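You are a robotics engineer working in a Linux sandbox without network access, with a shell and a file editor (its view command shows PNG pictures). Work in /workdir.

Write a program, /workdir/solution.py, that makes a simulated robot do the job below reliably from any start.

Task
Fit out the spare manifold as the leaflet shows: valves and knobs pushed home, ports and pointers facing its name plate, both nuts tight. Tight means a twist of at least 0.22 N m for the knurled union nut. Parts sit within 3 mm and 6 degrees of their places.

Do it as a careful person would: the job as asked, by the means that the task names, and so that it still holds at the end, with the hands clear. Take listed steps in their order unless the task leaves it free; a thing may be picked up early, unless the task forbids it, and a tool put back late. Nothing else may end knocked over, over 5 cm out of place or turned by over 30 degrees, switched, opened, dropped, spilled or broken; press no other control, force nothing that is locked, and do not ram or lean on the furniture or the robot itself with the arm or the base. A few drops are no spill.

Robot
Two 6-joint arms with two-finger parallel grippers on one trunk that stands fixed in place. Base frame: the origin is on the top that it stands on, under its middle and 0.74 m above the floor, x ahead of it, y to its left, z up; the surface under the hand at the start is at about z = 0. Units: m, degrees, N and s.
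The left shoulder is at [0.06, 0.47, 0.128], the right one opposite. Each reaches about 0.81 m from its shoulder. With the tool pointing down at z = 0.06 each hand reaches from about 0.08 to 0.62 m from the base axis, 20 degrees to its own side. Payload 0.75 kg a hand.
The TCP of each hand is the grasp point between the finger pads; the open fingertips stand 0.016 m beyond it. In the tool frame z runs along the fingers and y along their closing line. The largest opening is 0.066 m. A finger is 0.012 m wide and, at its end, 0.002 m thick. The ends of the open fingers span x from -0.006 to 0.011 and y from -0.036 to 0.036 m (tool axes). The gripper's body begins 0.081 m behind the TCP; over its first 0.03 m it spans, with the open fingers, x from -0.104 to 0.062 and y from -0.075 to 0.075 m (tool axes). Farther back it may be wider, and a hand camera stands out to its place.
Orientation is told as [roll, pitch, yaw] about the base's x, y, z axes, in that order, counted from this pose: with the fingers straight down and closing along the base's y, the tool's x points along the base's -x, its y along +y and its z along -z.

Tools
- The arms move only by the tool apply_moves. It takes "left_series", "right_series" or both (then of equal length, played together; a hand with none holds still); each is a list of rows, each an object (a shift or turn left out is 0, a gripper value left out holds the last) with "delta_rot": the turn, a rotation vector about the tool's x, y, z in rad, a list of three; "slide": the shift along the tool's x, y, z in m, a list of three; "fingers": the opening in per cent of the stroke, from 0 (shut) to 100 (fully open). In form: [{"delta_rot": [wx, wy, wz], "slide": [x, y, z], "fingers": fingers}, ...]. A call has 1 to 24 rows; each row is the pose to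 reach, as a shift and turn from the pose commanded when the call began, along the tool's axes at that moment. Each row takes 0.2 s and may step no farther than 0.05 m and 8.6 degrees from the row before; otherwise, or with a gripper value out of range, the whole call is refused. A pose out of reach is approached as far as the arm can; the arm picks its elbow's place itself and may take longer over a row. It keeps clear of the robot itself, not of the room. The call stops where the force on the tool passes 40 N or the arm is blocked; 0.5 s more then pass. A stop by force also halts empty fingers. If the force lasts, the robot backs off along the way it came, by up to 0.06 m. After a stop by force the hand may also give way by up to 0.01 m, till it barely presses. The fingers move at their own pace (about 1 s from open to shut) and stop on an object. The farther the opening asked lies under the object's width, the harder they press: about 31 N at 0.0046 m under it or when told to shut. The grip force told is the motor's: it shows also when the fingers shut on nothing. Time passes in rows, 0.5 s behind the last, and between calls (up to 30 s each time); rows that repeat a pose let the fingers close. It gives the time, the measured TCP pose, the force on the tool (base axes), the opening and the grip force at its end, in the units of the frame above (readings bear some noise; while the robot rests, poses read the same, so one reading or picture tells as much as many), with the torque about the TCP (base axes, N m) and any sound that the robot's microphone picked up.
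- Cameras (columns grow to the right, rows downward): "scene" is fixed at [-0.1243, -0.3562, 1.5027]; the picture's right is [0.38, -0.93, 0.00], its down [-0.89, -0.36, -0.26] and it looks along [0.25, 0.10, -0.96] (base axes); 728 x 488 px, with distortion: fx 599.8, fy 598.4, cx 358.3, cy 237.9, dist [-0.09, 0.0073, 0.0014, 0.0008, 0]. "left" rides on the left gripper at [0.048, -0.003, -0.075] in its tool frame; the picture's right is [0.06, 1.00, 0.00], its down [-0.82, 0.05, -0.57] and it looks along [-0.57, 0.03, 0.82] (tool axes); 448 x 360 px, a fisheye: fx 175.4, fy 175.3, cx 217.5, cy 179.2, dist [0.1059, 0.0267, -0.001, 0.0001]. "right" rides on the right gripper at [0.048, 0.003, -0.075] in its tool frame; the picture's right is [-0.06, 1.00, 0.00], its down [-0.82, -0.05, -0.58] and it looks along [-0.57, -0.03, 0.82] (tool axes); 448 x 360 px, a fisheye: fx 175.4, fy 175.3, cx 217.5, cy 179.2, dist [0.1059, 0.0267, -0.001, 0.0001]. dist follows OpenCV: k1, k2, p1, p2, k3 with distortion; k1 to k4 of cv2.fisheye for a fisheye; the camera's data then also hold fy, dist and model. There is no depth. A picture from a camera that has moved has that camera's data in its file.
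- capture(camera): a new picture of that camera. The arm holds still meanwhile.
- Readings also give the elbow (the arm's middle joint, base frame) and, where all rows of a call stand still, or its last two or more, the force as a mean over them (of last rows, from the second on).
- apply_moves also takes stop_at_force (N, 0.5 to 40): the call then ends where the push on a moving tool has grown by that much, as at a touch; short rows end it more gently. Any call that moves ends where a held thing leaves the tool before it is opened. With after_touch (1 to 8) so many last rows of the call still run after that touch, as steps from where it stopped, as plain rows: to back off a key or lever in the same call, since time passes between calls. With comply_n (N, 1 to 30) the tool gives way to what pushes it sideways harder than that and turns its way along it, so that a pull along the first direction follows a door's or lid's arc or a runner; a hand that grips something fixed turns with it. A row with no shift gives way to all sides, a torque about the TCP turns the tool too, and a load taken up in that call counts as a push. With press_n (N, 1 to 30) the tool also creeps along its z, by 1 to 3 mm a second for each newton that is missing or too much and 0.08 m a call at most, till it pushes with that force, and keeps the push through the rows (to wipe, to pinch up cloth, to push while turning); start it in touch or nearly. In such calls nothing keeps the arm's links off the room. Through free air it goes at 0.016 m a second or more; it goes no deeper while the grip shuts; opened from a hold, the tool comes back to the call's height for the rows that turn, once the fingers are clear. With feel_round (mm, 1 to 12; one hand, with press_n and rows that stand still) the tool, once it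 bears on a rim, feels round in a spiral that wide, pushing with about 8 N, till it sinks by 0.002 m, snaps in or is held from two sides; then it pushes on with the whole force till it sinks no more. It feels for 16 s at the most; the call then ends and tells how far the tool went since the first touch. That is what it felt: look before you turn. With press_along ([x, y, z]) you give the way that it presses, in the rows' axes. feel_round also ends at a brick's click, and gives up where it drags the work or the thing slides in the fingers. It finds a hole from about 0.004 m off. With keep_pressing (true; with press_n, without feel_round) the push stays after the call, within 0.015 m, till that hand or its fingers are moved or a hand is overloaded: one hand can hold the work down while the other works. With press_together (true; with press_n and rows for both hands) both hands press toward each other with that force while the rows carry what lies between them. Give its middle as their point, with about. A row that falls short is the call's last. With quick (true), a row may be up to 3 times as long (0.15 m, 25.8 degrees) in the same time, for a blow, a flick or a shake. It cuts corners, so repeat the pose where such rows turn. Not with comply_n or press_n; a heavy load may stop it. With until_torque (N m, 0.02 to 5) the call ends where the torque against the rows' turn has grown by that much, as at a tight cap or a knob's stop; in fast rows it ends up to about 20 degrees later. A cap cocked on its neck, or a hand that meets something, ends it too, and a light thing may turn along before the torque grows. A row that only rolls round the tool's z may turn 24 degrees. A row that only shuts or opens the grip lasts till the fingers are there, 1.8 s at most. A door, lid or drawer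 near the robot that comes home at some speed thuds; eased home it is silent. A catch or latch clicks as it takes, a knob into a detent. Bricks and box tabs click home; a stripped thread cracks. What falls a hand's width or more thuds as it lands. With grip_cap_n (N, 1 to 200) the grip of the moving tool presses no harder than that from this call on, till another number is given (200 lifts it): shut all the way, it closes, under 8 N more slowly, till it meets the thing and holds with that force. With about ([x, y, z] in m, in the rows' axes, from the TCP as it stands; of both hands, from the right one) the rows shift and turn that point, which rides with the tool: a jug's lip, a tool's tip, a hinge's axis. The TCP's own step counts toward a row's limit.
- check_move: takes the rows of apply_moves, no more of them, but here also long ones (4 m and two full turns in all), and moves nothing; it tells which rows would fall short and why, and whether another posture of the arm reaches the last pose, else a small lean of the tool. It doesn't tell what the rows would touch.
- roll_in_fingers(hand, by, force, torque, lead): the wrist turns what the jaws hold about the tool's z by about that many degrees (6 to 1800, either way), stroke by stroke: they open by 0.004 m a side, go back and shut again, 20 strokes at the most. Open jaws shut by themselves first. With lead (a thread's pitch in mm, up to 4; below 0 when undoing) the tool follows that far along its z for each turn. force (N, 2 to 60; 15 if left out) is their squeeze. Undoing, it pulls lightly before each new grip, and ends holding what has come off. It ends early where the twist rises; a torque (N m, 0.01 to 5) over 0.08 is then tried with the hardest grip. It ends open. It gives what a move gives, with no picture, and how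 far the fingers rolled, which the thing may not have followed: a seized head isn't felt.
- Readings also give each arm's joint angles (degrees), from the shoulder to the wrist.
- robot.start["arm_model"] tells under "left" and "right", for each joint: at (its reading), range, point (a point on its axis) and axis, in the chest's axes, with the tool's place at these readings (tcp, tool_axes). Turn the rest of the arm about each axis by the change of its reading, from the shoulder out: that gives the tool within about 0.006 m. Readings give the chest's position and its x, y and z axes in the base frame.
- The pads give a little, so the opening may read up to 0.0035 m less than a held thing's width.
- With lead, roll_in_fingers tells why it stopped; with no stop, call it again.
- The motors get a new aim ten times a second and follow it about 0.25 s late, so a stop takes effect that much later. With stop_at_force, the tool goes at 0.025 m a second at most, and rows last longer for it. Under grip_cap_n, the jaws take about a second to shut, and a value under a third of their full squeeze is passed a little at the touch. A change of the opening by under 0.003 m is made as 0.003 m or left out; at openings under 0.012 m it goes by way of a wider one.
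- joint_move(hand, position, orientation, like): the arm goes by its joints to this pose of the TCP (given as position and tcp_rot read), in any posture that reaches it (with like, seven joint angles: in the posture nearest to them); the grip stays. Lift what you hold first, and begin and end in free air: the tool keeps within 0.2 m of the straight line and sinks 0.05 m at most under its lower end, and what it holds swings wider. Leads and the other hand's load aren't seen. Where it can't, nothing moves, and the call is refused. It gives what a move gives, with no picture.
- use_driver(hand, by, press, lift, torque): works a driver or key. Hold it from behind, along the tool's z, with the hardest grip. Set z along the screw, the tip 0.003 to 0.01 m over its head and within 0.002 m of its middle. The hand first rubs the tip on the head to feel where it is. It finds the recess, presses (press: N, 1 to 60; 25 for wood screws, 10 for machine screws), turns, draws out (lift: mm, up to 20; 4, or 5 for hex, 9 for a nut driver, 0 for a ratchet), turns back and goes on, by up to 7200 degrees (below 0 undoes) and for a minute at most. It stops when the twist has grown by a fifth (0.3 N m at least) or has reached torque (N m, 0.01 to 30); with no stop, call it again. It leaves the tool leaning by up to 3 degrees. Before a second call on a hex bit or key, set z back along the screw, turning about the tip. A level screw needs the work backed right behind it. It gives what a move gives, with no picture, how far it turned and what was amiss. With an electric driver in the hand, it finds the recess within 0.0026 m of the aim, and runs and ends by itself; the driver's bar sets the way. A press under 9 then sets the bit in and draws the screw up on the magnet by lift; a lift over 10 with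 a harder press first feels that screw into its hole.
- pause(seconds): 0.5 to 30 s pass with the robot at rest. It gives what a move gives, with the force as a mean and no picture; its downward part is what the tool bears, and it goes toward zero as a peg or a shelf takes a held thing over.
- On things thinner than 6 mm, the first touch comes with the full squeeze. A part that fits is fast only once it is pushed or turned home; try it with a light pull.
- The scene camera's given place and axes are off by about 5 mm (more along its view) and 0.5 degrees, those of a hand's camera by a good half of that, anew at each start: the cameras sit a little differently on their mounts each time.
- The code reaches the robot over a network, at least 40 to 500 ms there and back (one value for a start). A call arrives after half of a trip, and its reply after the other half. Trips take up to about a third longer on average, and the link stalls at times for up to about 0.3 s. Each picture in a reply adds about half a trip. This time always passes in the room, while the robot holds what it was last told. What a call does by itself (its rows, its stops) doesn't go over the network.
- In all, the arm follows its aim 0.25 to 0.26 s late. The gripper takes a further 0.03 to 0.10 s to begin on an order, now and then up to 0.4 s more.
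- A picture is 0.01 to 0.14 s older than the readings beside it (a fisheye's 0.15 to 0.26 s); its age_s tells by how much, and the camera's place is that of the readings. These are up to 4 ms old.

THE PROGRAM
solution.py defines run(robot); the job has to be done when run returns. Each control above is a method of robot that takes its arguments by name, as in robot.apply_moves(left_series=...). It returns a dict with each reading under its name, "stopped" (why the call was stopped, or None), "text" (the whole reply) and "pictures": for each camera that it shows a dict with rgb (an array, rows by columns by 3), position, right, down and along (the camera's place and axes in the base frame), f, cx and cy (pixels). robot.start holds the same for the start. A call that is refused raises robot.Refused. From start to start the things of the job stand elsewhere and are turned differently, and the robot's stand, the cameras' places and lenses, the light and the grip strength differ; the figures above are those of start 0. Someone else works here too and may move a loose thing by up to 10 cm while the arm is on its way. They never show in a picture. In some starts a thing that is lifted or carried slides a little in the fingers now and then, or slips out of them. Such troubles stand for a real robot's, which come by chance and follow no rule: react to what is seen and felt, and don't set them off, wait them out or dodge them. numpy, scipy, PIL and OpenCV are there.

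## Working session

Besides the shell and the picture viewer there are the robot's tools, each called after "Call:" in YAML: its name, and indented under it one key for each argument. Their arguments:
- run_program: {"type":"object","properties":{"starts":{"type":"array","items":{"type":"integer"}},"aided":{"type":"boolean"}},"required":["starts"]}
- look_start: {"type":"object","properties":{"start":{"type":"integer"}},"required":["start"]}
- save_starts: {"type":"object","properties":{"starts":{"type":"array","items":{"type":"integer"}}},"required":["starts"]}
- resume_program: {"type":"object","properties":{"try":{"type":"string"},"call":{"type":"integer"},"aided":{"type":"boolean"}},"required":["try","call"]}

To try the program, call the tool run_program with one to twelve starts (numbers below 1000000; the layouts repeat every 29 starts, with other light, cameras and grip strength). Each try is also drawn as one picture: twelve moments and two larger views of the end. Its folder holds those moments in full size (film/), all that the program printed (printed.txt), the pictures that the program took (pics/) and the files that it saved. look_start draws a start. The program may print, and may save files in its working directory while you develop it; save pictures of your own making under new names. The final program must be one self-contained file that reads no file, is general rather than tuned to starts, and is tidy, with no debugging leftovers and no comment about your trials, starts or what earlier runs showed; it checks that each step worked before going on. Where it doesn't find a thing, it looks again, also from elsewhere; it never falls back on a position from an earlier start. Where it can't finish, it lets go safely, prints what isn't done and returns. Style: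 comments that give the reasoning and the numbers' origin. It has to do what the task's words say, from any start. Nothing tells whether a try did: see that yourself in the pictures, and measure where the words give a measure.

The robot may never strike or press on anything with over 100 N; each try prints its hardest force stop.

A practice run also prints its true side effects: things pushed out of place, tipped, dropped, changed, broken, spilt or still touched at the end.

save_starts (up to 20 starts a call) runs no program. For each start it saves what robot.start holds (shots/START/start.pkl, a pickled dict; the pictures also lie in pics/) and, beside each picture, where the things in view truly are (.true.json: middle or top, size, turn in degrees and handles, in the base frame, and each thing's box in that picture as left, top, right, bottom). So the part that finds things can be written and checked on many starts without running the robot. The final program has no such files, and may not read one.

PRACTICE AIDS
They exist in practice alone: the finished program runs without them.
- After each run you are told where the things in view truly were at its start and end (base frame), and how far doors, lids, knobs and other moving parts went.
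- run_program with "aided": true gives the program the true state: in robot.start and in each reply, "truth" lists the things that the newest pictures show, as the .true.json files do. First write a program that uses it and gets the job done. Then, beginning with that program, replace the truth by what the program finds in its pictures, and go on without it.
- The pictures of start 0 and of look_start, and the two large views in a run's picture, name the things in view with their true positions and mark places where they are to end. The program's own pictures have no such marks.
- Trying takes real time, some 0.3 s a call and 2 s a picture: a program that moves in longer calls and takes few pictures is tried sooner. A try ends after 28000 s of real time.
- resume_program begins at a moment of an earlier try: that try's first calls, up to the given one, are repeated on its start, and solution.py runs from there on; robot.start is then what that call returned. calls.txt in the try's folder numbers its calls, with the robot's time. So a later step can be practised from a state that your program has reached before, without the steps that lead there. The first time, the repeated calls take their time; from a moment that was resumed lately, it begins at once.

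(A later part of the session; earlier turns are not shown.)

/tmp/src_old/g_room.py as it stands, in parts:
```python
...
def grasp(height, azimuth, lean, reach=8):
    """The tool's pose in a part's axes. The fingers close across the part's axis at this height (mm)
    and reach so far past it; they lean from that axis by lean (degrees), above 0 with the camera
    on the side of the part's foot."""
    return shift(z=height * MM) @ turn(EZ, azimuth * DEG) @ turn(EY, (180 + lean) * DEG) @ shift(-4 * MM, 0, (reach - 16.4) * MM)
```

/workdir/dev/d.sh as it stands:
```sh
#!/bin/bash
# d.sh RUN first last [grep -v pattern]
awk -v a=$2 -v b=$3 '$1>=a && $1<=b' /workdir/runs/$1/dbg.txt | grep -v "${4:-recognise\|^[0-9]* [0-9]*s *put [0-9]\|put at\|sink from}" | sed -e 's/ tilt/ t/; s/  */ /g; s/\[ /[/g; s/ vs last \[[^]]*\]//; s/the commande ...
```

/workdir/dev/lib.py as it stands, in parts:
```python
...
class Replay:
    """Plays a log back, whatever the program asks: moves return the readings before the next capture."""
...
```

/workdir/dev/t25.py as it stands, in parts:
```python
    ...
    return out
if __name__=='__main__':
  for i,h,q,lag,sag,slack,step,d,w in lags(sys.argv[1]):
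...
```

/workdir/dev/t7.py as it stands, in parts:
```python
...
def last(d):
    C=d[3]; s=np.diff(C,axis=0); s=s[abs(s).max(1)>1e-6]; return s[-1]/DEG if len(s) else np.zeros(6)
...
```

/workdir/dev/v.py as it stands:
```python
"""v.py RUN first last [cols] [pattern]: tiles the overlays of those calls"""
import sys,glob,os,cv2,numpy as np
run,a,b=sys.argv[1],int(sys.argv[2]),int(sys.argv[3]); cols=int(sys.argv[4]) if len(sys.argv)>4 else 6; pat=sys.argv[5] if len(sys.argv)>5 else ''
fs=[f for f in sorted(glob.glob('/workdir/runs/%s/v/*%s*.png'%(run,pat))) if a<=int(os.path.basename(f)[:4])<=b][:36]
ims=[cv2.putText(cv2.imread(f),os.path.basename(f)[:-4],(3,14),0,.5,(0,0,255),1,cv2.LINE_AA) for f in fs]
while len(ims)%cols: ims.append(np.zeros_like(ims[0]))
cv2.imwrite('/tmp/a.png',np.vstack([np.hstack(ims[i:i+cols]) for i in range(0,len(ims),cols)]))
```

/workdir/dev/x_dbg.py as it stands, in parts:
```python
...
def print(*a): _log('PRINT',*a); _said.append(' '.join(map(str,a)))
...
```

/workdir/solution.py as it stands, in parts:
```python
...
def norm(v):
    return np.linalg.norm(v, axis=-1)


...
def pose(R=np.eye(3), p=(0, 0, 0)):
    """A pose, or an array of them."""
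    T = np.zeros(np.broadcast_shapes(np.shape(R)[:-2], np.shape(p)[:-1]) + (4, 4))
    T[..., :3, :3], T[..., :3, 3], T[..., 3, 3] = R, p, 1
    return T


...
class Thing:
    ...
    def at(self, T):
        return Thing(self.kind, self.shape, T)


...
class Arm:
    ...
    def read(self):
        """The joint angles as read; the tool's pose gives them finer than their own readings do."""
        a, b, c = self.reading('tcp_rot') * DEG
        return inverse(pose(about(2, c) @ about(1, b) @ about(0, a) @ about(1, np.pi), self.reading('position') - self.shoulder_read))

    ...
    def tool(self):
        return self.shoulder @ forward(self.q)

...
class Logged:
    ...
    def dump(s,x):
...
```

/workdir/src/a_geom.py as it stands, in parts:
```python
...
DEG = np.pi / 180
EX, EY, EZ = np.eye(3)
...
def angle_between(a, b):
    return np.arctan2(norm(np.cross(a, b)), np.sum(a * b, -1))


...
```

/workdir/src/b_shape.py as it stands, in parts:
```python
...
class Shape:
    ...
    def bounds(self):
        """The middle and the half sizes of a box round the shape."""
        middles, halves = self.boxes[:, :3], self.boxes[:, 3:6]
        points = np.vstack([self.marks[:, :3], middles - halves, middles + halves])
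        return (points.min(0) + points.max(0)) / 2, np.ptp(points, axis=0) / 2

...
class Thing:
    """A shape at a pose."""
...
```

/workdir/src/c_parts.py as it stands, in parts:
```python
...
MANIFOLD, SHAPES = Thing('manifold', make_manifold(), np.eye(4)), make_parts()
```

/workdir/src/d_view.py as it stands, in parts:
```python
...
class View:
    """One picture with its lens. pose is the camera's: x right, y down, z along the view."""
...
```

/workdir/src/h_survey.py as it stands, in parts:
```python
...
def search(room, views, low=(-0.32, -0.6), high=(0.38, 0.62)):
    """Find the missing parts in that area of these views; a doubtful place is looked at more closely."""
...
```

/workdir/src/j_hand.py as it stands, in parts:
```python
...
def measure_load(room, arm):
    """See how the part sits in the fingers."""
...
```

```bash
cd /workdir; for x in 29:567 29:633 29:708 35:417 35:511 35:579 35:765 37:358 37:593 37:723 44:395 44:485 48:419 48:669 51:645 51:684; do k=${x%:*}; n=${x#*:}; echo "-- $k"; W=170 dev/d.sh 022_start$k $((n-10)) $n "recognise\|put [0-9]\|sink from\|PRINT\|==" | tail -3; done
```

```text
-- 29
559 sunk [-0.6 -0.7 5.7] F [-7.4 -4.1 18.5] w28.4
567 examine valve 4 z81.9 xy [0.1 -0.1] valve[-10. -75.1 118.4] t7 hd121 s1.40(e0.73) axerr[0.1 0. 0.4] tt7 dh0 3
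-- 29
625 sunk [0.4 0.6 5.3] F [-5.2 5.8 7.4] w27.5
633 examine knob 1 z158.6 xy [-2.6 -8.2] knob[-2.3 83.4 154.9] t26 hd-89 s1.80(e0.67) err[-0.3 0.4 -0.1] tt26 ty-1 3
-- 29
700 sunk [0.5 0.2 5.9] F [-1.6 3.4 8.6] w27.5
708 examine knob 2 z159.9 xy [1.5 -3.5] knob[4.2 24. 157.6] t8 hd-59 s1.81(e0.68) axerr[0.1 -0.1 0.6] tt9 dh1 3
-- 35
417 examine valve 1 z81.7 xy [0.2 -0.3] valve[-23.9 95.8 117.7] t8 hd180 s1.41(e0.74) axerr[-0.1 -0.3 -0.3] tt8 dh-0 3
-- 35
501 sunk [0. -0.3 6.5] F [-4.6 -9.8 12.3] w29.0
511 examine valve 2 z81.7 xy [0.5 0.3] valve[-11.4 52.8 117.9] t7 hd120 s1.24(e0.66) axerr[0.6 -0.1 -0.1] tt8 dh0 3
-- 35
571 sunk [0.4 -0.3 5.9] F [-3.2 -4.8 9.9] w29.0
579 examine valve 3 z81.9 xy [-0.2 0.3] valve[-10.3 -53. 118.1] t8 hd-120 s1.35(e0.72) axerr[-0.3 -0.2 0.1] tt8 dh-0 3
-- 35
758 sunk [0.4 -0.2 5.7] F [2.2 -1.3 8.6] w27.3
765 examine knob 2 z158.6 xy [-8.8 3. ] knob[-12.8 34.6 154.6] t30 hd-178 s1.80(e0.64) err[0.2 -0.4 0.6] tt30 ty-91 3
-- 37
349 sunk [0. 0.7 6.5] F [-1.9 -1.2 7.6] w28.5
358 examine valve 1 z81.7 xy [-0.1 0.6] valve[-24. 96.4 117.8] t8 hd179 s1.38(e0.75) axerr[-0.2 0.3 -0.2] tt8 dh-0 3
-- 37
585 sunk [-0.2 -0.9 3.8] F [-0.4 -3.5 9.1] w24.8
593 examine knob 1 z152.8 xy [0.5 2.5] knob[0.3 93. 151.1] t2 hd-93 s1.75(e0.66) axerr[0.3 1. 1.1] tt2 dh0 3
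-- 37
716 sunk [-0.5 -0. 6.1] F [0.9 0.2 9.6] w27.4
723 examine knob 3 z160.2 xy [-2.9 2.2] knob[-8.1 -28.6 158. ] t6 hd167 s1.67(e0.61) axerr[-0.2 0.5 -0. ] tt6 dh1 3
-- 44
386 sunk [0.4 0.5 6.2] F [-1.9 -5.5 9.7] w29.2
395 examine valve 1 z81.9 xy [0.3 0.4] valve[-11.9 116.9 118. ] t8 hd120 s1.27(e0.69) axerr[0. 0.1 0. ] tt8 dh-0 3
-- 44
475 closed in [-1. -0.1 -3.2 -0.1 -0.3 0. ] q [-63.7 32.4 54.6 0.1 92.8 -4.4]
485 examine valve 2 z81.9 xy [0.2 -0.4] valve[-23.9 31.6 117.9] t8 hd180 s1.35(e0.71) axerr[-0.1 -0.4 -0.1] tt8 dh-0 3
-- 48
411 sunk [0.4 -0.2 6.4] F [-5.7 -7.8 8.8] w29.0
419 examine valve 1 z82.0 xy [-0.3 0.4] valve[-10.8 75. 118.2] t8 hd-120 s1.47(e0.78) axerr[0.2 -0.1 0.2] tt8 dh-0 3
-- 48
661 sunk [0.2 0.2 4.1] F [-2.2 1.5 8.9] w27.6
669 examine knob 1 z158.1 xy [-1.2 -6.6] knob[-1.1 84.6 155. ] t17 hd-89 s1.29(e0.45) err[-0.1 -0.4 -0. ] tt21 ty3 3
-- 51
637 sunk [0. 0.5 6.3] F [-0.8 1.2 5.7] w27.4
645 examine knob 1 z159.2 xy [-2.5 -6.8] knob[-1.6 84.5 155.9] t21 hd-83 s1.91(e0.67) err[0.4 -0.5 -0.1] tt22 ty5 3
-- 51
675 closed in [0.4 0.5 -1.1 -0.1 0.3 -0. ] q [63.7 29.5 56.6 -0.3 93.8 -132.5]
684 examine knob 1 z159.7 xy [-2.5 -0.2] knob[-7.8 95.8 157.4] t8 hd-180 s2.02(e0.70) axerr[1.1 -0.2 0.4] tt7 dh0 3
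```

```bash
cd /workdir; for k in 29 35 37 44 48 51; do echo "-- $k"; grep -h "take \|sunk\|examine valve\|examine knob\|== " runs/022_start$k/dbg.txt | awk '/== bring valve|== bring knob/{on=1} /== fasten/{on=0} on' | python3 -c "
import sys,re
cur=''
for l in sys.stdin:
    l=re.sub(r'\s+',' ',l).replace('[ ','[')
    if ' take ' in l: m=re.search(r'take (\w)\w+ (\w+).*band \[.*? ([-\d.]+) ?\] lean (\d+).*toolz (.*)',l); cur=l.split()[0]+' %s %s h%s l%s'%m.groups()[:4]
    if 'sunk' in l: cur+=' | '+l.split('sunk')[1].strip()
    if 'examine' in l: print(cur,'=>',re.search(r'z[\d.]+',l).group(0),re.search(r'tilt\d+',l).group(0))
"; done | cut -c1-170
```

```text
-- 29
387 r valve h14. l75 | [-0.5 0.4 3.6] F [-9.9 -9.4 5.2] w28.9 => z75.0 tilt1
437 r valve h14. l90 | [1. -0.2 2.2] F [-8.3 -6.9 7.1] w29.2 => z75.0 tilt0
487 r valve h14. l75 | [0.9 -0.4 1. ] F [-3.2 -4.3 7.4] w28.6 => z74.1 tilt1
538 r valve h14. l75 | [-0.6 -0.7 5.7] F [-7.4 -4.1 18.5] w28.4 => z81.9 tilt7
569 r valve h14. l15 | [-1.7 0.4 1.1] F [-0.2 2.1 10.2] w28.4 => z74.1 tilt1
606 l knob h7. l90 | [0.4 0.6 5.3] F [-5.2 5.8 7.4] w27.5 => z158.6 tilt26
635 r knob h7. l0 | [0.1 0.1 1. ] F [1. 4. 7.9] w27.5 => z151.4 tilt0
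679 l knob h7. l60 | [0.5 0.2 5.9] F [-1.6 3.4 8.6] w27.5 => z159.9 tilt8
710 r knob h7. l0 | [-0.1 0. 0.9] F [0.4 3. 8.7] w27.3 => z152.3 tilt1
766 r knob h7. l75 | [0.2 -0.7 0.7] F [5.2 0. 7.8] w27.5 => z152.4 tilt1
818 r knob h7. l75 | [0.2 -0.6 1. ] F [3.3 -0.2 6.7] w27.5 => z152.5 tilt2
-- 35
373 l valve h14. l75 | [-0.3 -0.4 7.1] F [-2.6 1.2 13. ] w27.9 => z82.0 tilt4
420 l valve h14. l0 | [0.4 0. 1.1] F [0.9 -1.3 8.4] w29.1 => z73.9 tilt0
455 r valve h14. l75 | [-0.4 0.4 11.5] F [-1.2 -1.8 12.2] w29.0 | [-0.2 0.7 11.4] F [-3.4 -7.3 12.7] w29.0 | [0. -0.3 6.5] F [-4.6 -9.8 12.3] w29.0 => z81.7 tilt7
513 r valve h14. l15 | [-1. -0.3 1.1] F [0.2 1.5 7.3] w28.3 => z74.2 tilt2
552 r valve h14. l75 | [0.4 -0.3 5.9] F [-3.2 -4.8 9.9] w29.0 => z81.9 tilt8
581 r valve h14. l0 | [-0.1 0.1 2.3] F [1.1 2.9 7.9] w28.3 => z75.2 tilt0
645 r valve h14. l60 | [-0.1 -0.1 0.4] F [3. 1.8 6. ] w29.0 => z73.9 tilt2
694 l knob h7. l75 | [0.4 -0.2 1.4] F [0.6 -0.7 5.3] w27.3 => z152.8 tilt1
739 r knob h7. l75 | [0.4 -0.2 5.7] F [2.2 -1.3 8.6] w27.3 => z158.6 tilt30
767 r knob h7. l15 | [-0.4 0.1 1.4] F [9.4 13.3 7.3] w27.4 => z152.3 tilt1
820 r knob h7. l75 | [0.2 -0.5 0.4] F [-0.7 0. 5.9] w27.4 => z152.5 tilt1
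882 r knob h7. l90 | [0.5 -0.8 0.7] F [4.7 2.3 7.3] w27.3 => z152.5 tilt1
-- 37
329 r valve h14. l60 | [0. 0.7 6.5] F [-1.9 -1.2 7.6] w28.5 => z81.7 tilt8
360 l valve h14. l0 | [0.5 0.3 1.3] F [0.4 -1.8 7.8] w29.1 => z74.5 tilt1
400 r valve h14. l75 | [0.4 -0.5 6.2] F [-4.2 -13.7 10.2] w28.1 => z81.6 tilt7
457 r valve h14. l75 | [0.4 -0.3 6.2] F [-2. -4.7 10.2] w29.1 => z75.4 tilt1
508 r valve h14. l75 | [0.1 -0.4 1.7] F [-0.4 0.3 5.9] w28.3 => z75.1 tilt1
563 l knob h7. l90 | [-0.2 -0.9 3.8] F [-0.4 -3.5 9.1] w24.8 => z152.8 tilt2
595 l knob h7. l0 | [0.5 -0.2 1.5] F [1.6 -1.8 6.7] w27.3 => z152.5 tilt0
629 l knob h7. l90 | [0.4 0.8 2.3] F [0.6 0.7 5.1] w27.3 => z153.6 tilt1
696 r knob h7. l75 | [-0.5 -0. 6.1] F [0.9 0.2 9.6] w27.4 => z160.2 tilt6
725 r knob h7. l0 | [-0. -0.4 1. ] F [3.1 5. 10.1] w27.6 => z151.8 tilt1
775 l knob h7. l30 | [-0.4 -0.2 -1. ] F [-0.9 0.8 6. ] w27.6 => z151.3 tilt2
-- 44
367 r valve h14. l60 | [0.4 0.5 6.2] F [-1.9 -5.5 9.7] w29.2 => z81.9 tilt8
397 l valve h14. l0 | [0.1 -0.1 0.1] F [3.4 -7.2 5.9] w28.4 => z73.2 tilt0
441 r valve h14. l75 | [0.6 -0. 7.9] F [-2.5 -4.4 11.2] w29.2 => z81.7 tilt7
488 r valve h14. l30 | [-1. 0.6 5.8] F [-6.8 -7.7 7. ] w29.2 => z75.3 tilt0
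529 r valve h7. l60 | [-0.2 0.2 1.9] F [0.8 1.2 6.2] w29.2 => z75.2 tilt0
598 r valve h7. l45 | [-0.2 -0.4 2. ] F [0.2 0.5 6.9] w29.2 => z75.1 tilt0
653 l knob h7. l90 | [-0.1 0.2 1. ] F [-1. 1.6 7.2] w27.4 => z152.0 tilt1
725 r knob h7. l75 | [-0.3 0.4 5.7] F [-0.3 -3.1 9. ] w27.4 => z152.7 tilt1
787 r knob h7. l75 | [-0. 0.1 2.3] F [1.4 0.9 6.6] w27.4 => z153.4 tilt3
851 r knob h7. l75 | [0.2 -0.1 1.7] F [2.4 -0.5 6.8] w27.4 => z152.9 tilt1
-- 48
390 r valve h14. l75 | [0.4 -0.2 6.4] F [-5.7 -7.8 8.8] w29.0 => z82.0 tilt8
421 r valve h14. l0 | [-0.3 -0.2 1.9] F [-0.2 0.9 7.1] w28.3 => z74.4 tilt1
459 r valve h14. l75 | [0.8 -0.5 2.5] F [3.7 1.4 5.4] w28.3 => z74.4 tilt1
508 r valve h14. l75 | [1.7 -0.8 1.5] F [1.2 -0.5 8.3] w28.3 => z74.2 tilt1
556 r valve h14. l60 | [-0.3 0.1 1.5] F [2.8 1.7 6.8] w28.3 => z74.5 tilt0
642 l knob h7. l90 | [0.2 0.2 4.1] F [-2.2 1.5 8.9] w27.6 => z158.1 tilt17
671 r knob h7. l0 | [0.3 -0.2 3.4] F [6.1 11.2 6.2] w27.6 => z154.7 tilt2
721 r knob h7. l90 | [-0.1 -0.6 2. ] F [-4.3 -2.2 6. ] w27.6 => z153.0 tilt2
769 r knob h7. l90 | [-0.2 -0.3 1.5] F [-1.1 2. 5.9] w27.4 => z153.0 tilt1
822 r knob h7. l90 | [-0.2 -0.9 0.5] F [0.4 1.2 9.8] w27.6 => z152.3 tilt1
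-- 51
419 r valve h70. l0 | [0. -0.4 1. ] F [0.5 2.1 8.9] w29.3 => z74.3 tilt1
459 r valve h14. l75 | [-0.2 -0.1 1.3] F [1.2 -3.4 6.3] w29.3 => z74.6 tilt0
513 r valve h14. l60 | [-0.3 0.5 2.3] F [1.4 2.7 6.2] w29.3 => z75.5 tilt0
565 r valve h7. l45 | [-0.2 -0.2 1.1] F [0.2 0.1 5.5] w29.3 => z74.3 tilt1
620 l knob h7. l90 | [0. 0.5 6.3] F [-0.8 1.2 5.7] w27.4 => z159.2 tilt21
647 r knob h7. l0 | [0.5 -1. 6.7] F [9.1 17.6 9.5] w27.4 => z159.8 tilt5
686 r knob h7. l0 | [1.1 -0.6 1. ] F [5.6 7.5 6.8] w27.7 => z152.5 tilt2
726 r knob h7. l90 | [-0.6 -0.1 1.2] F [0. 0.1 6. ] w27.4 => z152.8 tilt1
900 r knob h7. l75 | [-1.6 -0.7 11.9] F [-8. -7.5 19.5] w27.7 | [-1.1 0.4 11.7] F [-0.7 -5.2 19.4] w27.7 | [0.1 0. 10.8] F [2.7 -3.2 14.8] w27.7 | [-1. -0.2 1.6] F [-0.4 
986 r knob h7. l75 | [-0.7 0.3 12.9] F [1.3 -3.5 24.7] w27.4 | [-0.1 0.6 15.4] F [0.3 -4.8 28.4] w27.4 | [-0.2 0.6 15.4] F [-3.6 -4.1 27.7] w27.4 | [0.6 0.6 15.5] F [2.6 
```

```bash
cd /workdir; for k in 29 35 37 44 48 51; do grep -h "take \|sunk\|held\|sink from\|== " runs/022_start$k/dbg.txt | awk '/== bring valve|== bring knob/{on=1} /== fasten/{on=0} on' | python3 -c "
import sys,re
cur=''
for l in sys.stdin:
    l=re.sub(r'\s+',' ',l).replace('[ ','[')
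    if ' take ' in l: m=re.search(r'take (\w)\w+ (\w+).*band \[.*? ([-\d.]+) ?\] lean (\d+).*toolz (.*)',l); cur='$k %s %s l%s'%(m.group(1),m.group(2)[0],m.group(4))
    if ' held' in l: h=re.search(r'(w[\d.]+) vs plan \[(.*?)\].*\] (tilt\d+) (hd\S+) (s[\d.]+)\S* (.*)',l); h=' '.join(h.groups())
    if 'sunk' in l:
        z=float(l.split('[')[1].split(']')[0].split()[2])
        if not 'l0' in cur and not 'l15' in cur: print('%4.1f'%z,cur,l.split()[0],h,'F'+l.split('F')[1].strip())
"; done | sort -n | cut -c1-170
```

```text
-1.0 37 l k l30 791 w27.6 1.1 -0.3 0.7 1.2 1.2 0.9 tilt0 hd-121 s2.20 axerr[-1.4 0.9 -1.5] tt1 dh-2  F[-0.9 0.8 6. ] w27.6
-0.5 35 l k l105 816 w27.4 1.4 0.1 -1. 0.2 -0.8 0.2 tilt90 hd52 s1.82 err[-1.4 0.9 -0.3] tt91 ty51  F[14.8 -19.9 0.1] w27.4
-0.5 51 l k l105 982 w8.4 0.9 0.2 -0.9 -1. -0.5 -0.8 tilt90 hd17 s2.09 err[-0.5 -0.5 -1.6] tt91 ty17  F[-9.3 9.4 1.7] w8.4
-0.4 51 r k l75 896 w27.4 0.7 0.3 -1.1 2.5 2.1 0.3 tilt88 hd110 s1.68 err[0.1 -1.2 -0.2] tt88 ty114  F[0.4 -1.1 6.3] w27.4
-0.3 35 r v l90 641 w24.3 -0.4 -0. -0.6 0.1 -0.7 0.  tilt91 hd-120 s1.40 err[-1.1 -0.3 0.2] tt91 ty-163  F[1.9 1.5 8.5] w24.6
-0.2 51 l k l75 795 w27.4 -1.7 0.1 -0.6 0.1 -0.8 0.6 tilt90 hd-148 s1.81 err[1.1 -0.2 -0.5] tt89 ty-147  F[1.2 -4. 6.2] w27.4
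 0.1 44 l k l120 847 w8.6 -0.1 -0.1 -2. 0.1 -0.1 0.4 tilt90 hd28 s2.01 err[0.5 -0.6 -0.1] tt90 ty29  F[1.8 -0.6 3.1] w8.6
 0.2 44 r v l90 594 w24.5 -1.1 0. -0.8 -0.1 -1.9 -0.2 tilt90 hd-121 s1.42 err[-1.6 -0.1 -0.5] tt89 ty24  F[1.9 3.6 6.3] w24.5
 0.4 35 r k l75 840 w27.4 -0.1 0. -2. 0.4 0.2 -0.9 tilt0 hd-180 s1.53 axerr[1.6 -0.8 -0.3] tt1 dh0  F[-0.7 0. 5.9] w27.4
 0.4 35 r v l60 663 w29.0 0.4 0.1 -2. 1.6 0.1 -0.6 tilt1 hd-104 s1.02 axerr[0.4 -0.6 -0.7] tt3 dh-3  F[3. 1.8 6. ] w29.0
 0.5 48 r k l90 842 w27.6 -1. 0.2 -1.3 -1.4 -0.4 -0.  tilt0 hd45 s2.16 axerr[-0.4 -0.9 0.3] tt1 dh-1  F[0.4 1.2 9.8] w27.6
 0.7 29 r k l75 784 w27.5 1.1 0.2 -2.4 -0.4 0.5 1.2 tilt1 hd-180 s1.72 axerr[1.3 -0.7 -0. ] tt1 dh0  F[5.2 0. 7.8] w27.5
 0.7 35 r k l90 902 w27.3 1.7 -0.2 -1.1 12.4 -0.1 -1.1 tilt1 hd-178 s1.38 axerr[1.9 -0.7 -0.3] tt1 dh2  F[4.7 2.3 7.3] w27.3
 0.8 29 r k l120 814 w8.4 0.8 0. 0.5 0. -0.5 0.1 tilt90 hd-142 s2.27 err[1.9 0. 0.2] tt90 ty-143  F[-4.6 -3.6 4. ] w8.4
 0.9 44 l k l105 783 w8.6 1.1 0. -1.1 -0.2 0.4 0.3 tilt91 hd45 s1.66 err[-0.8 1.9 0.7] tt90 ty45  F[1.5 -1.6 8.5] w8.6
 1.0 29 r k l105 762 w27.3 3. -0. -0.6 -2.8 0.1 -1.  tilt91 hd-167 s1.78 err[0.1 0.5 1.3] tt91 ty-168  F[6.9 1. 12.3] w27.3
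 1.0 29 r k l75 836 w27.5 0.5 0.2 -1.3 -0.6 0. 0.9 tilt1 hd-180 s1.65 axerr[1.2 -1.9 0.3] tt1 dh0  F[3.3 -0.2 6.7] w27.5
 1.0 29 r v l75 507 w27.5 1.2 0.1 -3.9 0. 3.7 -0.  tilt2 hd-120 s1.36 axerr[0.3 0.5 0.3] tt1 dh-3  F[-3.2 -4.3 7.4] w28.6
 1.0 37 l k l105 692 w8.5 0.8 -0. -1.7 0.1 1. -0.1 tilt91 hd40 s2.18 err[0.2 2.1 1.2] tt91 ty39  F[1.7 -1.5 7.4] w8.5
 1.0 44 l k l90 674 w27.4 -0.4 -0.1 -2.9 3.9 0.9 -0.  tilt1 hd46 s1.84 axerr[-0.5 -0.7 0.1] tt1 dh1  F[-1. 1.6 7.2] w27.4
 1.1 44 l k l105 721 w27.4 -0.6 -0.1 -0.8 -1.1 -0.1 0.4 tilt91 hd15 s1.74 err[-1. 0.7 0.9] tt91 ty12  F[-0.3 -0.7 10.6] w27.4
 1.1 51 r v l45 586 w29.3 -1.2 0.2 0. 0.1 -0.7 -0.6 tilt0 hd-105 s0.33 axerr[-0.1 -0.5 -0.3] tt0 dh0  F[0.2 0.1 5.5] w29.3
 1.2 51 r k l90 745 w27.4 -2.2 0.1 -3.4 -0.8 -0.3 0.1 tilt1 hd61 s1.82 axerr[-1.3 0. -1. ] tt1 dh2  F[0. 0.1 6. ] w27.4
 1.3 51 r v l75 481 w29.3 -2. 0.1 -2.2 0.1 1.1 0.3 tilt0 hd-75 s1.40 axerr[1. -0.1 -0.2] tt1 dh-0  F[1.2 -3.4 6.3] w29.3
 1.4 35 l k l75 710 w27.3 -0.5 0.1 -0.1 4. 0.6 1.1 tilt1 hd-76 s1.53 axerr[0.7 1. -0.5] tt1 dh-1  F[0.6 -0.7 5.3] w27.3
 1.4 48 l k l90 638 w27.6 1.8 0.1 -1.3 3. 1.6 0.2 tilt88 hd97 s1.80 err[-0.5 -1.6 1.7] tt87 ty103  F[1. -7.8 14.1] w27.6
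 1.5 48 r k l90 789 w27.4 0.4 0.1 -2.3 -1.6 -0.4 -0.4 tilt0 hd60 s2.10 axerr[-0.4 -0.5 -0.1] tt1 dh-0  F[-1.1 2. 5.9] w27.4
 1.5 48 r v l60 575 w28.3 0. -0.1 -0.6 0.4 -0.5 -0.1 tilt0 hd-120 s1.30 axerr[-0.6 0.6 -0.1] tt0 dh-0  F[2.8 1.7 6.8] w28.3
 1.5 48 r v l75 525 w28.3 1.5 0. -2.7 -0. 3.5 0.6 tilt2 hd-135 s1.43 axerr[0.4 0.1 0.8] tt5 dh-1  F[1.2 -0.5 8.3] w28.3
 1.6 51 r k l75 945 w27.7 -0.8 0.3 -0.5 -0.1 3.5 1.2 tilt1 hd180 s1.72 axerr[1.5 -2.1 -0.7] tt1 dh1  F[-0.4 -0.2 5.2] w27.7
 1.7 37 r v l75 530 w28.3 1. 0.1 -1.3 -1.1 0.9 0.2 tilt1 hd120 s1.29 axerr[-1.3 -0.4 0. ] tt4 dh-2  F[-0.4 0.3 5.9] w28.3
 1.7 44 r k l75 872 w27.4 0.3 0.2 -2.4 6.1 0.8 3.2 tilt0 hd179 s1.72 axerr[0.4 -1.6 0.2] tt0 dh-2  F[2.4 -0.5 6.8] w27.4
 1.8 35 l k l105 878 w8.5 1.6 -0. -2. -0.3 -0.8 -0.  tilt90 hd110 s2.34 err[-1.5 -1.6 1.7] tt90 ty111  F[0.8 -4. 10.5] w8.5
 1.8 51 r k l75 1059 w27.4 -1.4 0.2 5.3 -4.4 7.6 0.4 tilt1 hd179 s1.74 axerr[-4. 5.2 1.4] tt2 dh4  F[-1.7 3.3 10. ] w27.4
 1.9 44 r v l60 549 w29.2 0.2 0.1 -0.6 -0.1 -0.5 -0.1 tilt0 hd-120 s1.16 axerr[0.3 0.3 -0. ] tt1 dh-1  F[0.8 1.2 6.2] w29.2
 2.0 44 r v l45 620 w29.2 -0.1 -0. -0.1 -0.3 -0.4 -0.4 tilt0 hd-105 s0.28 axerr[-0.1 -0.9 -1.6] tt0 dh0  F[0.2 0.5 6.9] w29.2
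 2.0 48 r k l90 738 w27.6 0.8 0. -0.4 -0.2 -0.9 0.2 tilt1 hd-165 s1.88 axerr[-0. -0.7 0.5] tt1 dh0  F[-4.3 -2.2 6. ] w27.6
 2.2 29 r v l90 456 w27.8 0.6 0. -1.7 0.2 0.8 0.8 tilt1 hd-120 s1.24 axerr[-0.2 -0. 0.1] tt0 dh1  F[-8.3 -6.9 7.1] w29.2
 2.3 37 l k l90 647 w27.3 0.1 -0.1 -2.1 1.7 -1.1 0.1 tilt0 hd-90 s1.82 axerr[1.6 1.2 0.3] tt1 dh-0  F[0.6 0.7 5.1] w27.3
 2.3 44 r k l75 806 w27.4 1.6 -0. -1.1 0.2 -4. -0.2 tilt4 hd180 s1.38 axerr[1.3 -1.3 0.4] tt1 dh-0  F[1.4 0.9 6.6] w27.4
 2.3 51 r v l60 532 w29.3 -0.6 0.1 0.2 0.1 -0.4 0.6 tilt0 hd-119 s1.08 axerr[0.1 0.4 -0.9] tt1 dh-0  F[1.4 2.7 6.2] w29.3
 2.5 48 r v l75 478 w28.3 0.7 0. -0.6 0.1 2.1 0.1 tilt0 hd-105 s1.38 axerr[-0.3 0.5 0.5] tt2 dh-0  F[3.7 1.4 5.4] w28.3
 3.6 29 r v l75 404 w28.9 -1.6 0.1 -2.1 -0.2 0.7 -0.4 tilt1 hd-120 s1.54 axerr[-1.2 0.4 1.3] tt0 dh-0  F[-9.9 -9.4 5.2] w28.9
 3.8 37 l k l90 585 w24.8 -0.1 0.2 -7.3 17.6 1.7 0.5 tilt2 hd-91 s1.69 axerr[-0.7 -3. 3.3] tt2 dh4  F[-0.4 -3.5 9.1] w24.8
 4.1 48 l k l90 661 w27.6 1.6 0.1 -3.2 2.3 1. 0.3 tilt1 hd-90 s1.37 axerr[-0.3 0.8 -1.8] tt1 dh-0  F[-2.2 1.5 8.9] w27.6
 5.3 29 l k l90 625 w27.5 1.3 -0. -1.6 0.1 0.5 0.4 tilt0 hd-90 s1.81 axerr[1.5 1.8 -1. ] tt1 dh-0  F[-5.2 5.8 7.4] w27.5
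 5.7 29 r v l75 559 w28.4 -0. 0. -1.7 0.2 0.6 0.4 tilt2 hd120 s1.55 axerr[-1. -1.2 -0.4] tt1 dh-2  F[-7.4 -4.1 18.5] w28.4
 5.7 35 r k l75 758 w27.3 -0.5 0.1 -2.1 0.1 0.4 -0.  tilt1 hd180 s1.62 axerr[0.9 -1. 0.4] tt1 dh3  F[2.2 -1.3 8.6] w27.3
 5.7 44 r k l75 751 w27.4 1.8 0.1 -0.9 5.7 -2. 1.  tilt1 hd-179 s1.59 axerr[0.2 -0.4 -0. ] tt1 dh1  F[-0.3 -3.1 9. ] w27.4
 5.8 44 r v l30 507 w29.2 -1.3 0.1 -2.4 0.7 -0.1 -0.3 tilt0 hd-180 s1.32 axerr[-0.9 -0.2 0.5] tt1 dh-2  F[-6.8 -7.7 7. ] w29.2
 5.9 29 l k l60 700 w27.5 1.2 -0.2 -1.9 0. -0.2 0.  tilt1 hd-60 s1.80 axerr[-0.5 1.4 0.4] tt0 dh-0  F[-1.6 3.4 8.6] w27.5
 5.9 35 r v l75 571 w29.0 -1.5 -0.1 -2.8 0. 0.8 0.1 tilt0 hd-120 s1.53 axerr[0.3 0.1 0.2] tt1 dh0  F[-3.2 -4.8 9.9] w29.0
 6.1 37 r k l75 716 w27.4 -0.9 0. 0.7 0.1 0.3 0.2 tilt2 hd180 s1.55 axerr[0.6 -1.1 0. ] tt2 dh16  F[0.9 0.2 9.6] w27.4
 6.2 37 r v l75 420 w28.3 -0.2 -0.1 -5.2 0.3 0.9 -0.2 tilt0 hd120 s1.36 axerr[-0.6 -0.3 -0.5] tt1 dh-0  F[-4.2 -13.7 10.2] w28.1
 6.2 37 r v l75 476 w29.1 -0.2 -0.1 -0.9 0.6 1.6 -0.3 tilt0 hd-120 s1.53 axerr[-0.7 0.3 0.4] tt1 dh1  F[-2. -4.7 10.2] w29.1
 6.2 44 r v l60 386 w29.2 0.3 0.1 -2.8 -0.6 -0.4 -1.2 tilt1 hd120 s1.37 axerr[0.3 -0.1 0.3] tt1 dh-0  F[-1.9 -5.5 9.7] w29.2
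 6.3 51 l k l90 637 w27.4 0.1 0.1 0.7 0.2 0.7 0.6 tilt1 hd-90 s1.56 axerr[0.7 0.7 0.3] tt1 dh-1  F[-0.8 1.2 5.7] w27.4
 6.4 48 r v l75 411 w29.0 -1.1 0. -1. -0.1 1.6 0.5 tilt1 hd-120 s1.48 axerr[-0.5 0.7 0.3] tt1 dh0  F[-5.7 -7.8 8.8] w29.0
 6.5 35 r v l75 501 w29.0 1.2 0.1 -2.3 -0.1 3. 0.1 tilt0 hd120 s1.55 axerr[0.5 -0.3 -0.3] tt1 dh0  F[-4.6 -9.8 12.3] w29.0
 6.5 37 r v l60 349 w28.5 -3. -0.2 -0.7 0.5 -2.5 0.2 tilt1 hd180 s1.10 axerr[-0.4 0.9 -0.4] tt1 dh2  F[-1.9 -1.2 7.6] w28.5
 7.1 35 l v l75 395 w28.2 1.5 0.1 -4.9 0.4 2.2 0.3 tilt1 hd75 s1.44 axerr[-0.1 0. 0.1] tt1 dh-1  F[-2.6 1.2 13. ] w27.9
 7.9 44 r v l75 461 w29.2 -0.5 0.1 -0. -0.4 1.2 -0.1 tilt0 hd120 s1.51 axerr[0.8 0.1 0. ] tt1 dh0  F[-2.5 -4.4 11.2] w29.2
10.8 51 r k l75 935 w27.7 -0.9 0.3 -0.3 -0.3 3.5 1.6 tilt1 hd-180 s1.69 axerr[0.7 -1.3 -0.8] tt1 dh1  F[2.7 -3.2 14.8] w27.7
11.4 35 r v l75 489 w29.0 1.2 0. -2.3 -0.1 2.6 0.2 tilt1 hd120 s1.56 axerr[0. -0.3 0.2] tt0 dh-0  F[-3.4 -7.3 12.7] w29.0
11.5 35 r v l75 478 w29.0 1.3 0.1 -2.4 -0. 1. 0.5 tilt0 hd120 s1.56 axerr[0.1 -0.3 -0.1] tt1 dh0  F[-1.2 -1.8 12.2] w29.0
11.7 51 r k l75 926 w27.7 -1.6 0.4 4. -0.3 -2.4 1.6 tilt4 hd180 s1.54 axerr[-1.9 1.8 -1. ] tt1 dh1  F[-0.7 -5.2 19.4] w27.7
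11.9 51 r k l75 916 w27.7 -1.5 0.4 4.1 -0.4 -2.1 1.8 tilt4 hd-180 s1.42 axerr[-2.5 2.5 -1.3] tt1 dh1  F[-8. -7.5 19.5] w27.7
12.0 51 r k l75 818 w27.4 -0. 0.3 3.8 -1.1 -2.1 0.1 tilt1 hd180 s1.36 axerr[-2.9 2.8 -1.4] tt4 dh2  F[0.2 -2. 17.9] w27.4
12.9 51 r k l75 1006 w27.4 0. 0.3 4.7 -3.1 -2.8 -0.  tilt1 hd-180 s1.35 axerr[-4.5 5. -0.5] tt5 dh2  F[1.3 -3.5 24.7] w27.4
14.3 48 l k l90 629 w27.6 0.5 0.2 2.5 0.7 3.6 1.5 tilt1 hd-89 s1.16 axerr[-2.4 -3. 0.5] tt2 dh3  F[2.7 -1.5 14.6] w27.6
14.9 51 r k l75 829 w27.4 -3.6 0.3 8.9 -2.9 3.6 -0.3 tilt1 hd-177 s1.45 axerr[-6.8 5.9 1.4] tt1 dh3  F[-2. -5.6 20.9] w27.4
15.1 51 r k l75 1040 w27.4 -1.5 0.3 6.5 -5.3 6.1 -0.1 tilt1 hd179 s1.48 axerr[-4.8 5.8 1.4] tt3 dh4  F[0.4 -4. 26.1] w27.4
15.2 51 r k l75 1050 w27.4 -1.4 0.2 5.5 -4.4 7.6 0.4 tilt1 hd180 s1.71 axerr[-4.6 4.7 2.1] tt2 dh4  F[0.5 -4.1 25.3] w27.4
15.2 51 r k l75 850 w27.4 -4.4 0.2 10.4 0.5 3.5 0.7 tilt1 hd179 s1.46 axerr[-7.3 7.9 2.2] tt2 dh-0  F[2.1 -4.3 23.3] w27.4
15.4 51 r k l75 1014 w27.4 -2.6 0.2 8.7 -6.2 3.6 -0.6 tilt1 hd-179 s1.56 axerr[-6.7 7.4 2.3] tt2 dh5  F[0.3 -4.8 28.4] w27.4
15.4 51 r k l75 1023 w27.4 -2.6 0.2 8.5 -6.3 4.9 -0.5 tilt0 hd180 s1.60 axerr[-5.8 7.7 2.3] tt3 dh5  F[-3.6 -4.1 27.7] w27.4
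15.4 51 r k l75 860 w27.4 -4.6 0.1 10.7 -0.1 3.8 0.8 tilt0 hd-180 s1.51 axerr[-7.9 7.2 1.9] tt2 dh0  F[-4. -3.2 21.5] w27.4
15.5 51 r k l75 1032 w27.4 -2.3 0.2 8. -6.1 4.9 -0.4 tilt1 hd-180 s1.42 axerr[-5.6 7. 1.9] tt2 dh5  F[2.6 -4.5 25.4] w27.4
15.5 51 r k l75 839 w27.4 -4.4 0.2 10.4 -2.3 3.4 -0.1 tilt0 hd-180 s1.52 axerr[-7.5 7.8 1.5] tt2 dh3  F[-0.8 -4.5 23.3] w27.4
15.5 51 r k l75 889 w27.4 -4.5 0.2 10.2 -0.4 4.3 0.8 tilt0 hd-179 s1.40 axerr[-7.4 6.8 1.7] tt2 dh1  F[-3.2 -5.3 23. ] w27.4
15.6 51 r k l75 870 w27.4 -4.8 0.1 10.9 -0.3 4.1 0.6 tilt1 hd-180 s1.49 axerr[-8.1 7.8 2.4] tt2 dh1  F[2. -3.7 22.5] w27.4
15.7 51 r k l75 880 w27.4 -4.7 0.2 10.8 0.2 4.2 0.6 tilt1 hd180 s1.52 axerr[-7.9 7.9 1.6] tt2 dh1  F[-0.6 -3.8 23.4] w27.4
```

```bash
cd /workdir; W=175 dev/d.sh 022_start51 799 850 "recognise\|put [0-9]" | cut -c1-175; cd dev; python v.py 022_start51 799 850 6 "[ed]"
```

```text
799 take right knob[-128.9 64.5 12.1] t89 hd-147 s1.30(e0.52) err[-0.9 0.5 0.1] tt90 ty-148 band [0. 0. 7.] lean 75 cost 1.0 toolz [-0.1 -0.4 -0.9]
804 last look knob[-129.1 64.3 12.6] t89 hd-148 s1.92(e0.70) err[-1.1 0.3 0.6] tt90 ty-148
806 closed in [0.1 0.8 -0. 0. -0. -0. ] q [76.9 40.7 70.6 2.7 91.8 -48.4]
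809 held w27.4 vs plan [1. 0.2 -1.5 1.7 1.1 0.6] knob[-129.1 63.6 64.2] t90 hd-148 s1.88(e0.66) err[-0.1 -0.4 2.2] tt90 ty-148
812 held w27.4 vs plan [0.3 0.2 3. -1. -1.9 -0.9] knob[-7.7 -29.8 175.6] t3 hd-177 s1.19(e0.41) axerr[-2.7 2.4 -1.4] tt0 dh2
815 held w27.4 vs plan [-0. 0.3 3.8 -1.1 -2.1 0.1] knob[-5.9 -32.4 168.6] t1 hd180 s1.36(e0.48) axerr[-2.9 2.8 -1.4] tt4 dh2
816 sink from [0. 0.1 18.3] q [25.5 16.9 103.7 65.6 96.2 -125.4]
818 sunk [0.6 0.6 12. ] F [0.2 -2. 17.9] w27.4
821 held w27.4 vs plan [-2.8 0.1 7.2 -0.3 3. 0.8] knob[-7. -29.7 176.5] t5 hd179 s1.35(e0.49) axerr[-5.1 5.4 0.5] tt4 dh1
825 held w27.4 vs plan [-3.6 0.3 8.9 -2.9 3.6 -0.3] knob[-7.8 -32.4 167.4] t1 hd-177 s1.45(e0.50) axerr[-6.8 5.9 1.4] tt1 dh3
827 sink from [-0.9 -0.8 15.4] q [23.6 19.2 106. 69.5 98.3 -128.8]
829 sunk [-0.3 -0.5 14.9] F [-2. -5.6 20.9] w27.4
832 held w27.4 vs plan [-4.2 0.1 10.1 -2.1 3.7 -0.2] knob[-5.1 -32.1 176.4] t1 hd179 s1.53(e0.53) axerr[-7.1 7.1 1.4] tt2 dh2
836 held w27.4 vs plan [-4.4 0.2 10.4 -2.3 3.4 -0.1] knob[-6.5 -32.5 167.5] t0 hd-180 s1.52(e0.52) axerr[-7.5 7.8 1.5] tt2 dh3
837 sink from [0.2 -1.1 16.9] q [23.6 19.4 105.4 69.1 98.7 -128.8]
839 sunk [-0.1 0.5 15.5] F [-0.8 -4.5 23.3] w27.4
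842 held w27.4 vs plan [-4.6 0.2 10.6 -0.6 3.3 0.1] knob[-6. -30.6 176.2] t0 hd179 s1.52(e0.52) axerr[-8. 7.6 2.2] tt1 dh2
846 held w27.4 vs plan [-4.4 0.2 10.4 0.5 3.5 0.7] knob[-6.3 -32.1 167.2] t1 hd179 s1.46(e0.50) axerr[-7.3 7.9 2.2] tt2 dh-0
848 sink from [-0. 0. 15.9] q [23.9 21.3 102.6 67.8 101. -128.8]
850 sunk [0.1 -0.4 15.2] F [2.1 -4.3 23.3] w27.4
```

View /tmp/a.png

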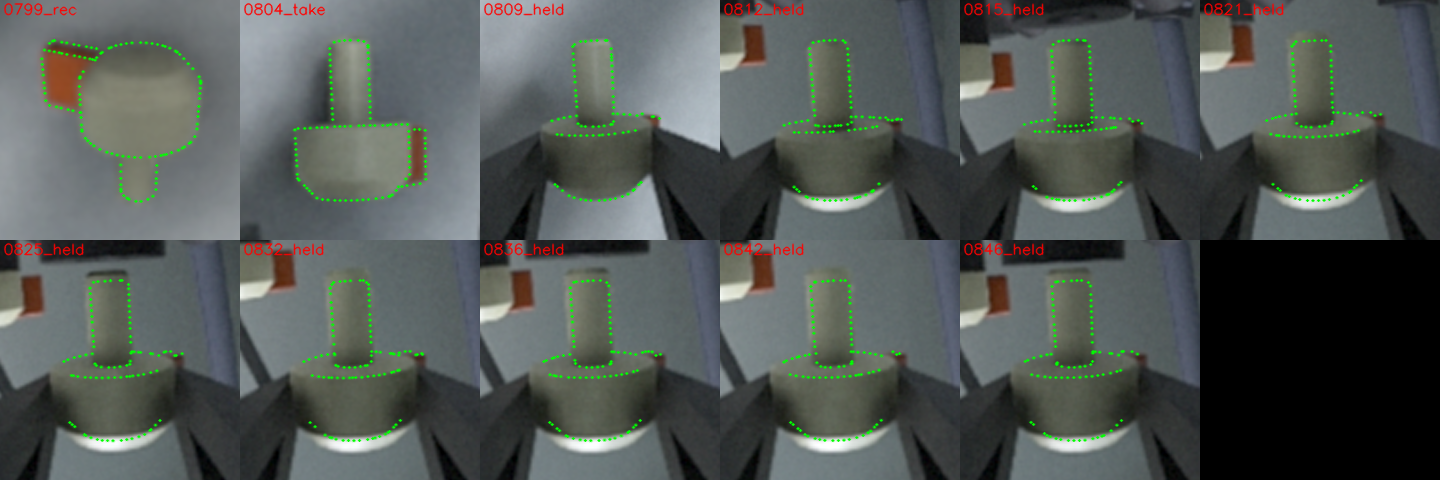

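```bash
cd /workdir; ls runs/022_start51; cp solution.py runs/sol_022.py; cat > dev/harvest.py <<'E'
"""harvest.py SOLUTION RUN...: replays logs with the code that made them, dumps the inputs of measure_load"""
import sys,pickle,os,builtins
sys.path.insert(0,'/workdir/dev')
from lib import Replay,End
for run in sys.argv[2:]:
    G={'__name__':'sol'}; exec(compile(open(sys.argv[1]).read(),'sol','exec'),G); D=G['_D']; D.write=False; out=[]
    ML=G['_ML']
    def dumpview(v): return ({'rgb':v.rgb,'f':v.focal[0],'fy':v.focal[1],'cx':v.centre[0],'cy':v.centre[1],'dist':v.dist,'model':'fisheye','right':v.pose[:3,0],'down':v.pose[:3,1],'along':v.pose[:3,2],'position':v.pose[:3,3]},v.clear)
    def ml(room,arm):
        before=arm.load.pose; L=room.look; got=[]
        room.look=lambda a:got.append(L(a)) or got[-1]
        try: ML(room,arm)
        finally: room.look=L
        c=[t for t in D.truth if G['_NAMES'].get(t['name'])==arm.load.kind]; p=arm.load.at(arm.tool@arm.load.pose)
        import numpy as np
        t=min(c,key=lambda t:np.linalg.norm(np.array(t['centre'])-(.28,D.y,0)-p.middle)) if c and D.y is not None else None
        if t: t=dict(t,at=np.array(t['centre'])-(.28,D.y,0))
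        out.append(dict(run=run,n=D.n,kind=arm.load.kind,view=dumpview(got[0]),tool=arm.tool,before=before,after=arm.load.pose,grasp=arm.grasp.copy(),width=arm.width,truth=t,arm=arm.name,
             things=[(t.kind,t.pose) for t in room.parts]))
    G['_ML']=ml
    try: G['run'](Replay('/workdir/runs/'+run))
    except End as e: print('END',e)
    pickle.dump(out,open('/workdir/cache/held_%s.pkl'%run,'wb')); print(run,len(out),flush=True)
E
cd dev; export OMP_NUM_THREADS=1; (python harvest.py ../runs/sol_022.py 022_start51 022_start29 022_start35 > /tmp/h1 2>&1 &) ; python harvest.py ../runs/sol_022.py 022_start37 022_start44 022_start48; sleep 20; cat /tmp/h1; python - <<'E'
import pickle
d=pickle.load(open('/workdir/cache/held_022_start37.pkl','rb'))
print(d[-1]['truth']); print(d[0]['truth'])
E
```

```text
calls.txt
dbg.txt
film
film.png
log.pkl
pics
printed.txt
solution.py
v
4 troubles; The manifold is fitted out.; t 1430 cpu 91 s, 401 MB
022_start37 53
2 troubles; The manifold is fitted out.; t 1617 cpu 195 s, 609 MB
022_start44 62
5 troubles; The manifold is fitted out.; t 1604 cpu 277 s, 609 MB
022_start48 53
5 troubles; The manifold is fitted out.; t 1673 cpu 108 s, 451 MB
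022_start51 91
3 troubles; The manifold is fitted out.; t 1562 cpu 221 s, 624 MB
022_start29 61
{'name': 'cream stem knob', 'centre': [0.279, -0.121, 0.169], 'size': [0.029, 0.04, 0.039], 'yaw': -29.0, 'tilt': 1, 'foot_top_z': [0.149, 0.189], 'at': array([-0.001, -0.101,  0.169])}
{'name': 'centring ring', 'centre': [0.19, 0.141, 0.057], 'size': [0.026, 0.026, 0.012], 'yaw': 134.0, 'tilt': 0, 'foot_top_z': [0.051, 0.063], 'at': array([-0.09 ,  0.161,  0.057])}
```

```bash
cd /workdir/dev; export OMP_NUM_THREADS=1; sleep 60; cat /tmp/h1 | tail -2; cat > t26.py <<'E'
"""measure_load on the harvested samples: errors against the truth, in tool axes"""
import lib
from lib import *
class FA: pass
def samples():
    return [d for f in sorted(glob.glob('/workdir/cache/held_*.pkl')) for d in pickle.load(open(f,'rb'))]
def err(d,P):
    t=d['truth']; p=Thing(d['kind'],SHAPES[d['kind']],d['tool']@P); e=p.middle-t['at']
    if p.kind in('valve','knob') and t.get('tilt',0)<20 and p.pose[2,2]>.9:
        h=(t['yaw']-90)*DEG; e[:2]-=p.shape.bounds[0][0]*(p.pose[:2,0]-(np.cos(h),np.sin(h)))
    return e@d['tool'][:3,:3]*1e3, angle_between(p.pose[:3,2],EZ)/DEG-t.get('tilt',0), e*1e3
def run_all(kinds,S=None):
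    out=[]; last=None
    for d in S or samples():
        if d['kind'] not in kinds or not d['truth']: continue
        a=FA(); a.width=d['width']; a.tool=d['tool']; a.grasp=d['grasp']; a.name=d['arm']
        cont=last is not None and np.allclose(last['after'],d['before'])
        a.load=load if cont else Thing(d['kind'],SHAPES[d['kind']],d['before']); load=a.load
        if not cont: load.sights=[]
        v=View(d['view'][0]); v.clear=d['view'][1]; v.tool=d['tool']
        r=FA(); r.look=lambda arm:v; r.things=lambda:[MANIFOLD]+[Thing(k,SHAPES[k],T) for k,T in d['things']]
        lib.measure_load(r,a); last=d; d['new']=a.load.pose; d['v']=v; d['cont']=cont; out.append(d)
    return out
def report(R,key='new',show=3.0):
    for kind in SHAPES:
        for name,sel in (('seat',lambda d:d['truth']['at'][2]>.1 and abs(d['truth']['at'][0])<.04 and d['truth'].get('tilt',0)<20),):
            X=[d for d in R if d['kind']==kind and sel(d)]
            if not X: continue
            E=np.array([err(d,d[key])[0] for d in X]); T=np.array([err(d,d[key])[1] for d in X]); H=np.array([norm(err(d,d[key])[2][:2]) for d in X])
            print(kind,name,len(X),'mean',E.mean(0),'sd',E.std(0),'tilt sd %.1f'%T.std(),'horiz rms %.2f >2mm: %d >3mm: %d'%(np.sqrt((H**2).mean()),(H>2).sum(),(H>3).sum()),[(d['run'][-2:],d['n']) for d,h in zip(X,H) if h>show][:8])
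if __name__=='__main__':
    R=run_all(sys.argv[1].split(',') if sys.argv[1]!='all' else list(SHAPES)); report(R)
E
python t26.py all; python - <<'E'
import pickle,numpy as np
d=[d for d in pickle.load(open('/workdir/cache/held_022_start51.pkl','rb')) if d['n']==832][0]
rgb=d['view'][0]['rgb']; print(rgb[262:290:2,216])
E
```

```text
4 troubles; The manifold is fitted out.; t 1486 cpu 336 s, 624 MB
022_start35 72
ring seat 13 mean [ 0.07 -0.01 -0.82] sd [0.56 0.32 0.81] tilt sd 0.8 horiz rms 0.93 >2mm: 1 >3mm: 0 []
plug seat 14 mean [-0.63  0.32  0.91] sd [1.22 0.29 2.71] tilt sd 5.5 horiz rms 1.78 >2mm: 3 >3mm: 2 [('29', 205), ('51', 216)]
nipple seat 16 mean [-0.25 -0.22 -0.58] sd [0.56 0.64 1.59] tilt sd 0.6 horiz rms 1.85 >2mm: 5 >3mm: 2 [('44', 140), ('44', 147)]
nut seat 32 mean [-0.1  -0.17  0.67] sd [0.82 0.36 2.83] tilt sd 3.8 horiz rms 2.15 >2mm: 9 >3mm: 8 [('29', 318), ('35', 249), ('35', 258), ('35', 261), ('35', 271), ('35', 274), ('35', 284), ('35', 288)]
valve seat 76 mean [-0.22 -0.08 -0.15] sd [0.58 0.49 0.74] tilt sd 1.1 horiz rms 0.85 >2mm: 2 >3mm: 0 []
knob seat 106 mean [-0.8  -0.    2.18] sd [1.84 0.47 4.43] tilt sd 1.4 horiz rms 5.22 >2mm: 47 >3mm: 37 [('37', 580), ('37', 582), ('48', 621), ('48', 625), ('48', 631), ('51', 812), ('51', 815), ('51', 821)]
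[[61 69 68]
 [62 69 69]
 [62 70 69]
 [63 70 69]
 [64 71 70]
 [62 69 68]
 [64 71 71]
 [63 71 70]
 [64 73 72]
 [66 75 74]
 [63 70 68]
 [64 72 73]
 [63 72 72]
 [64 72 72]]
```

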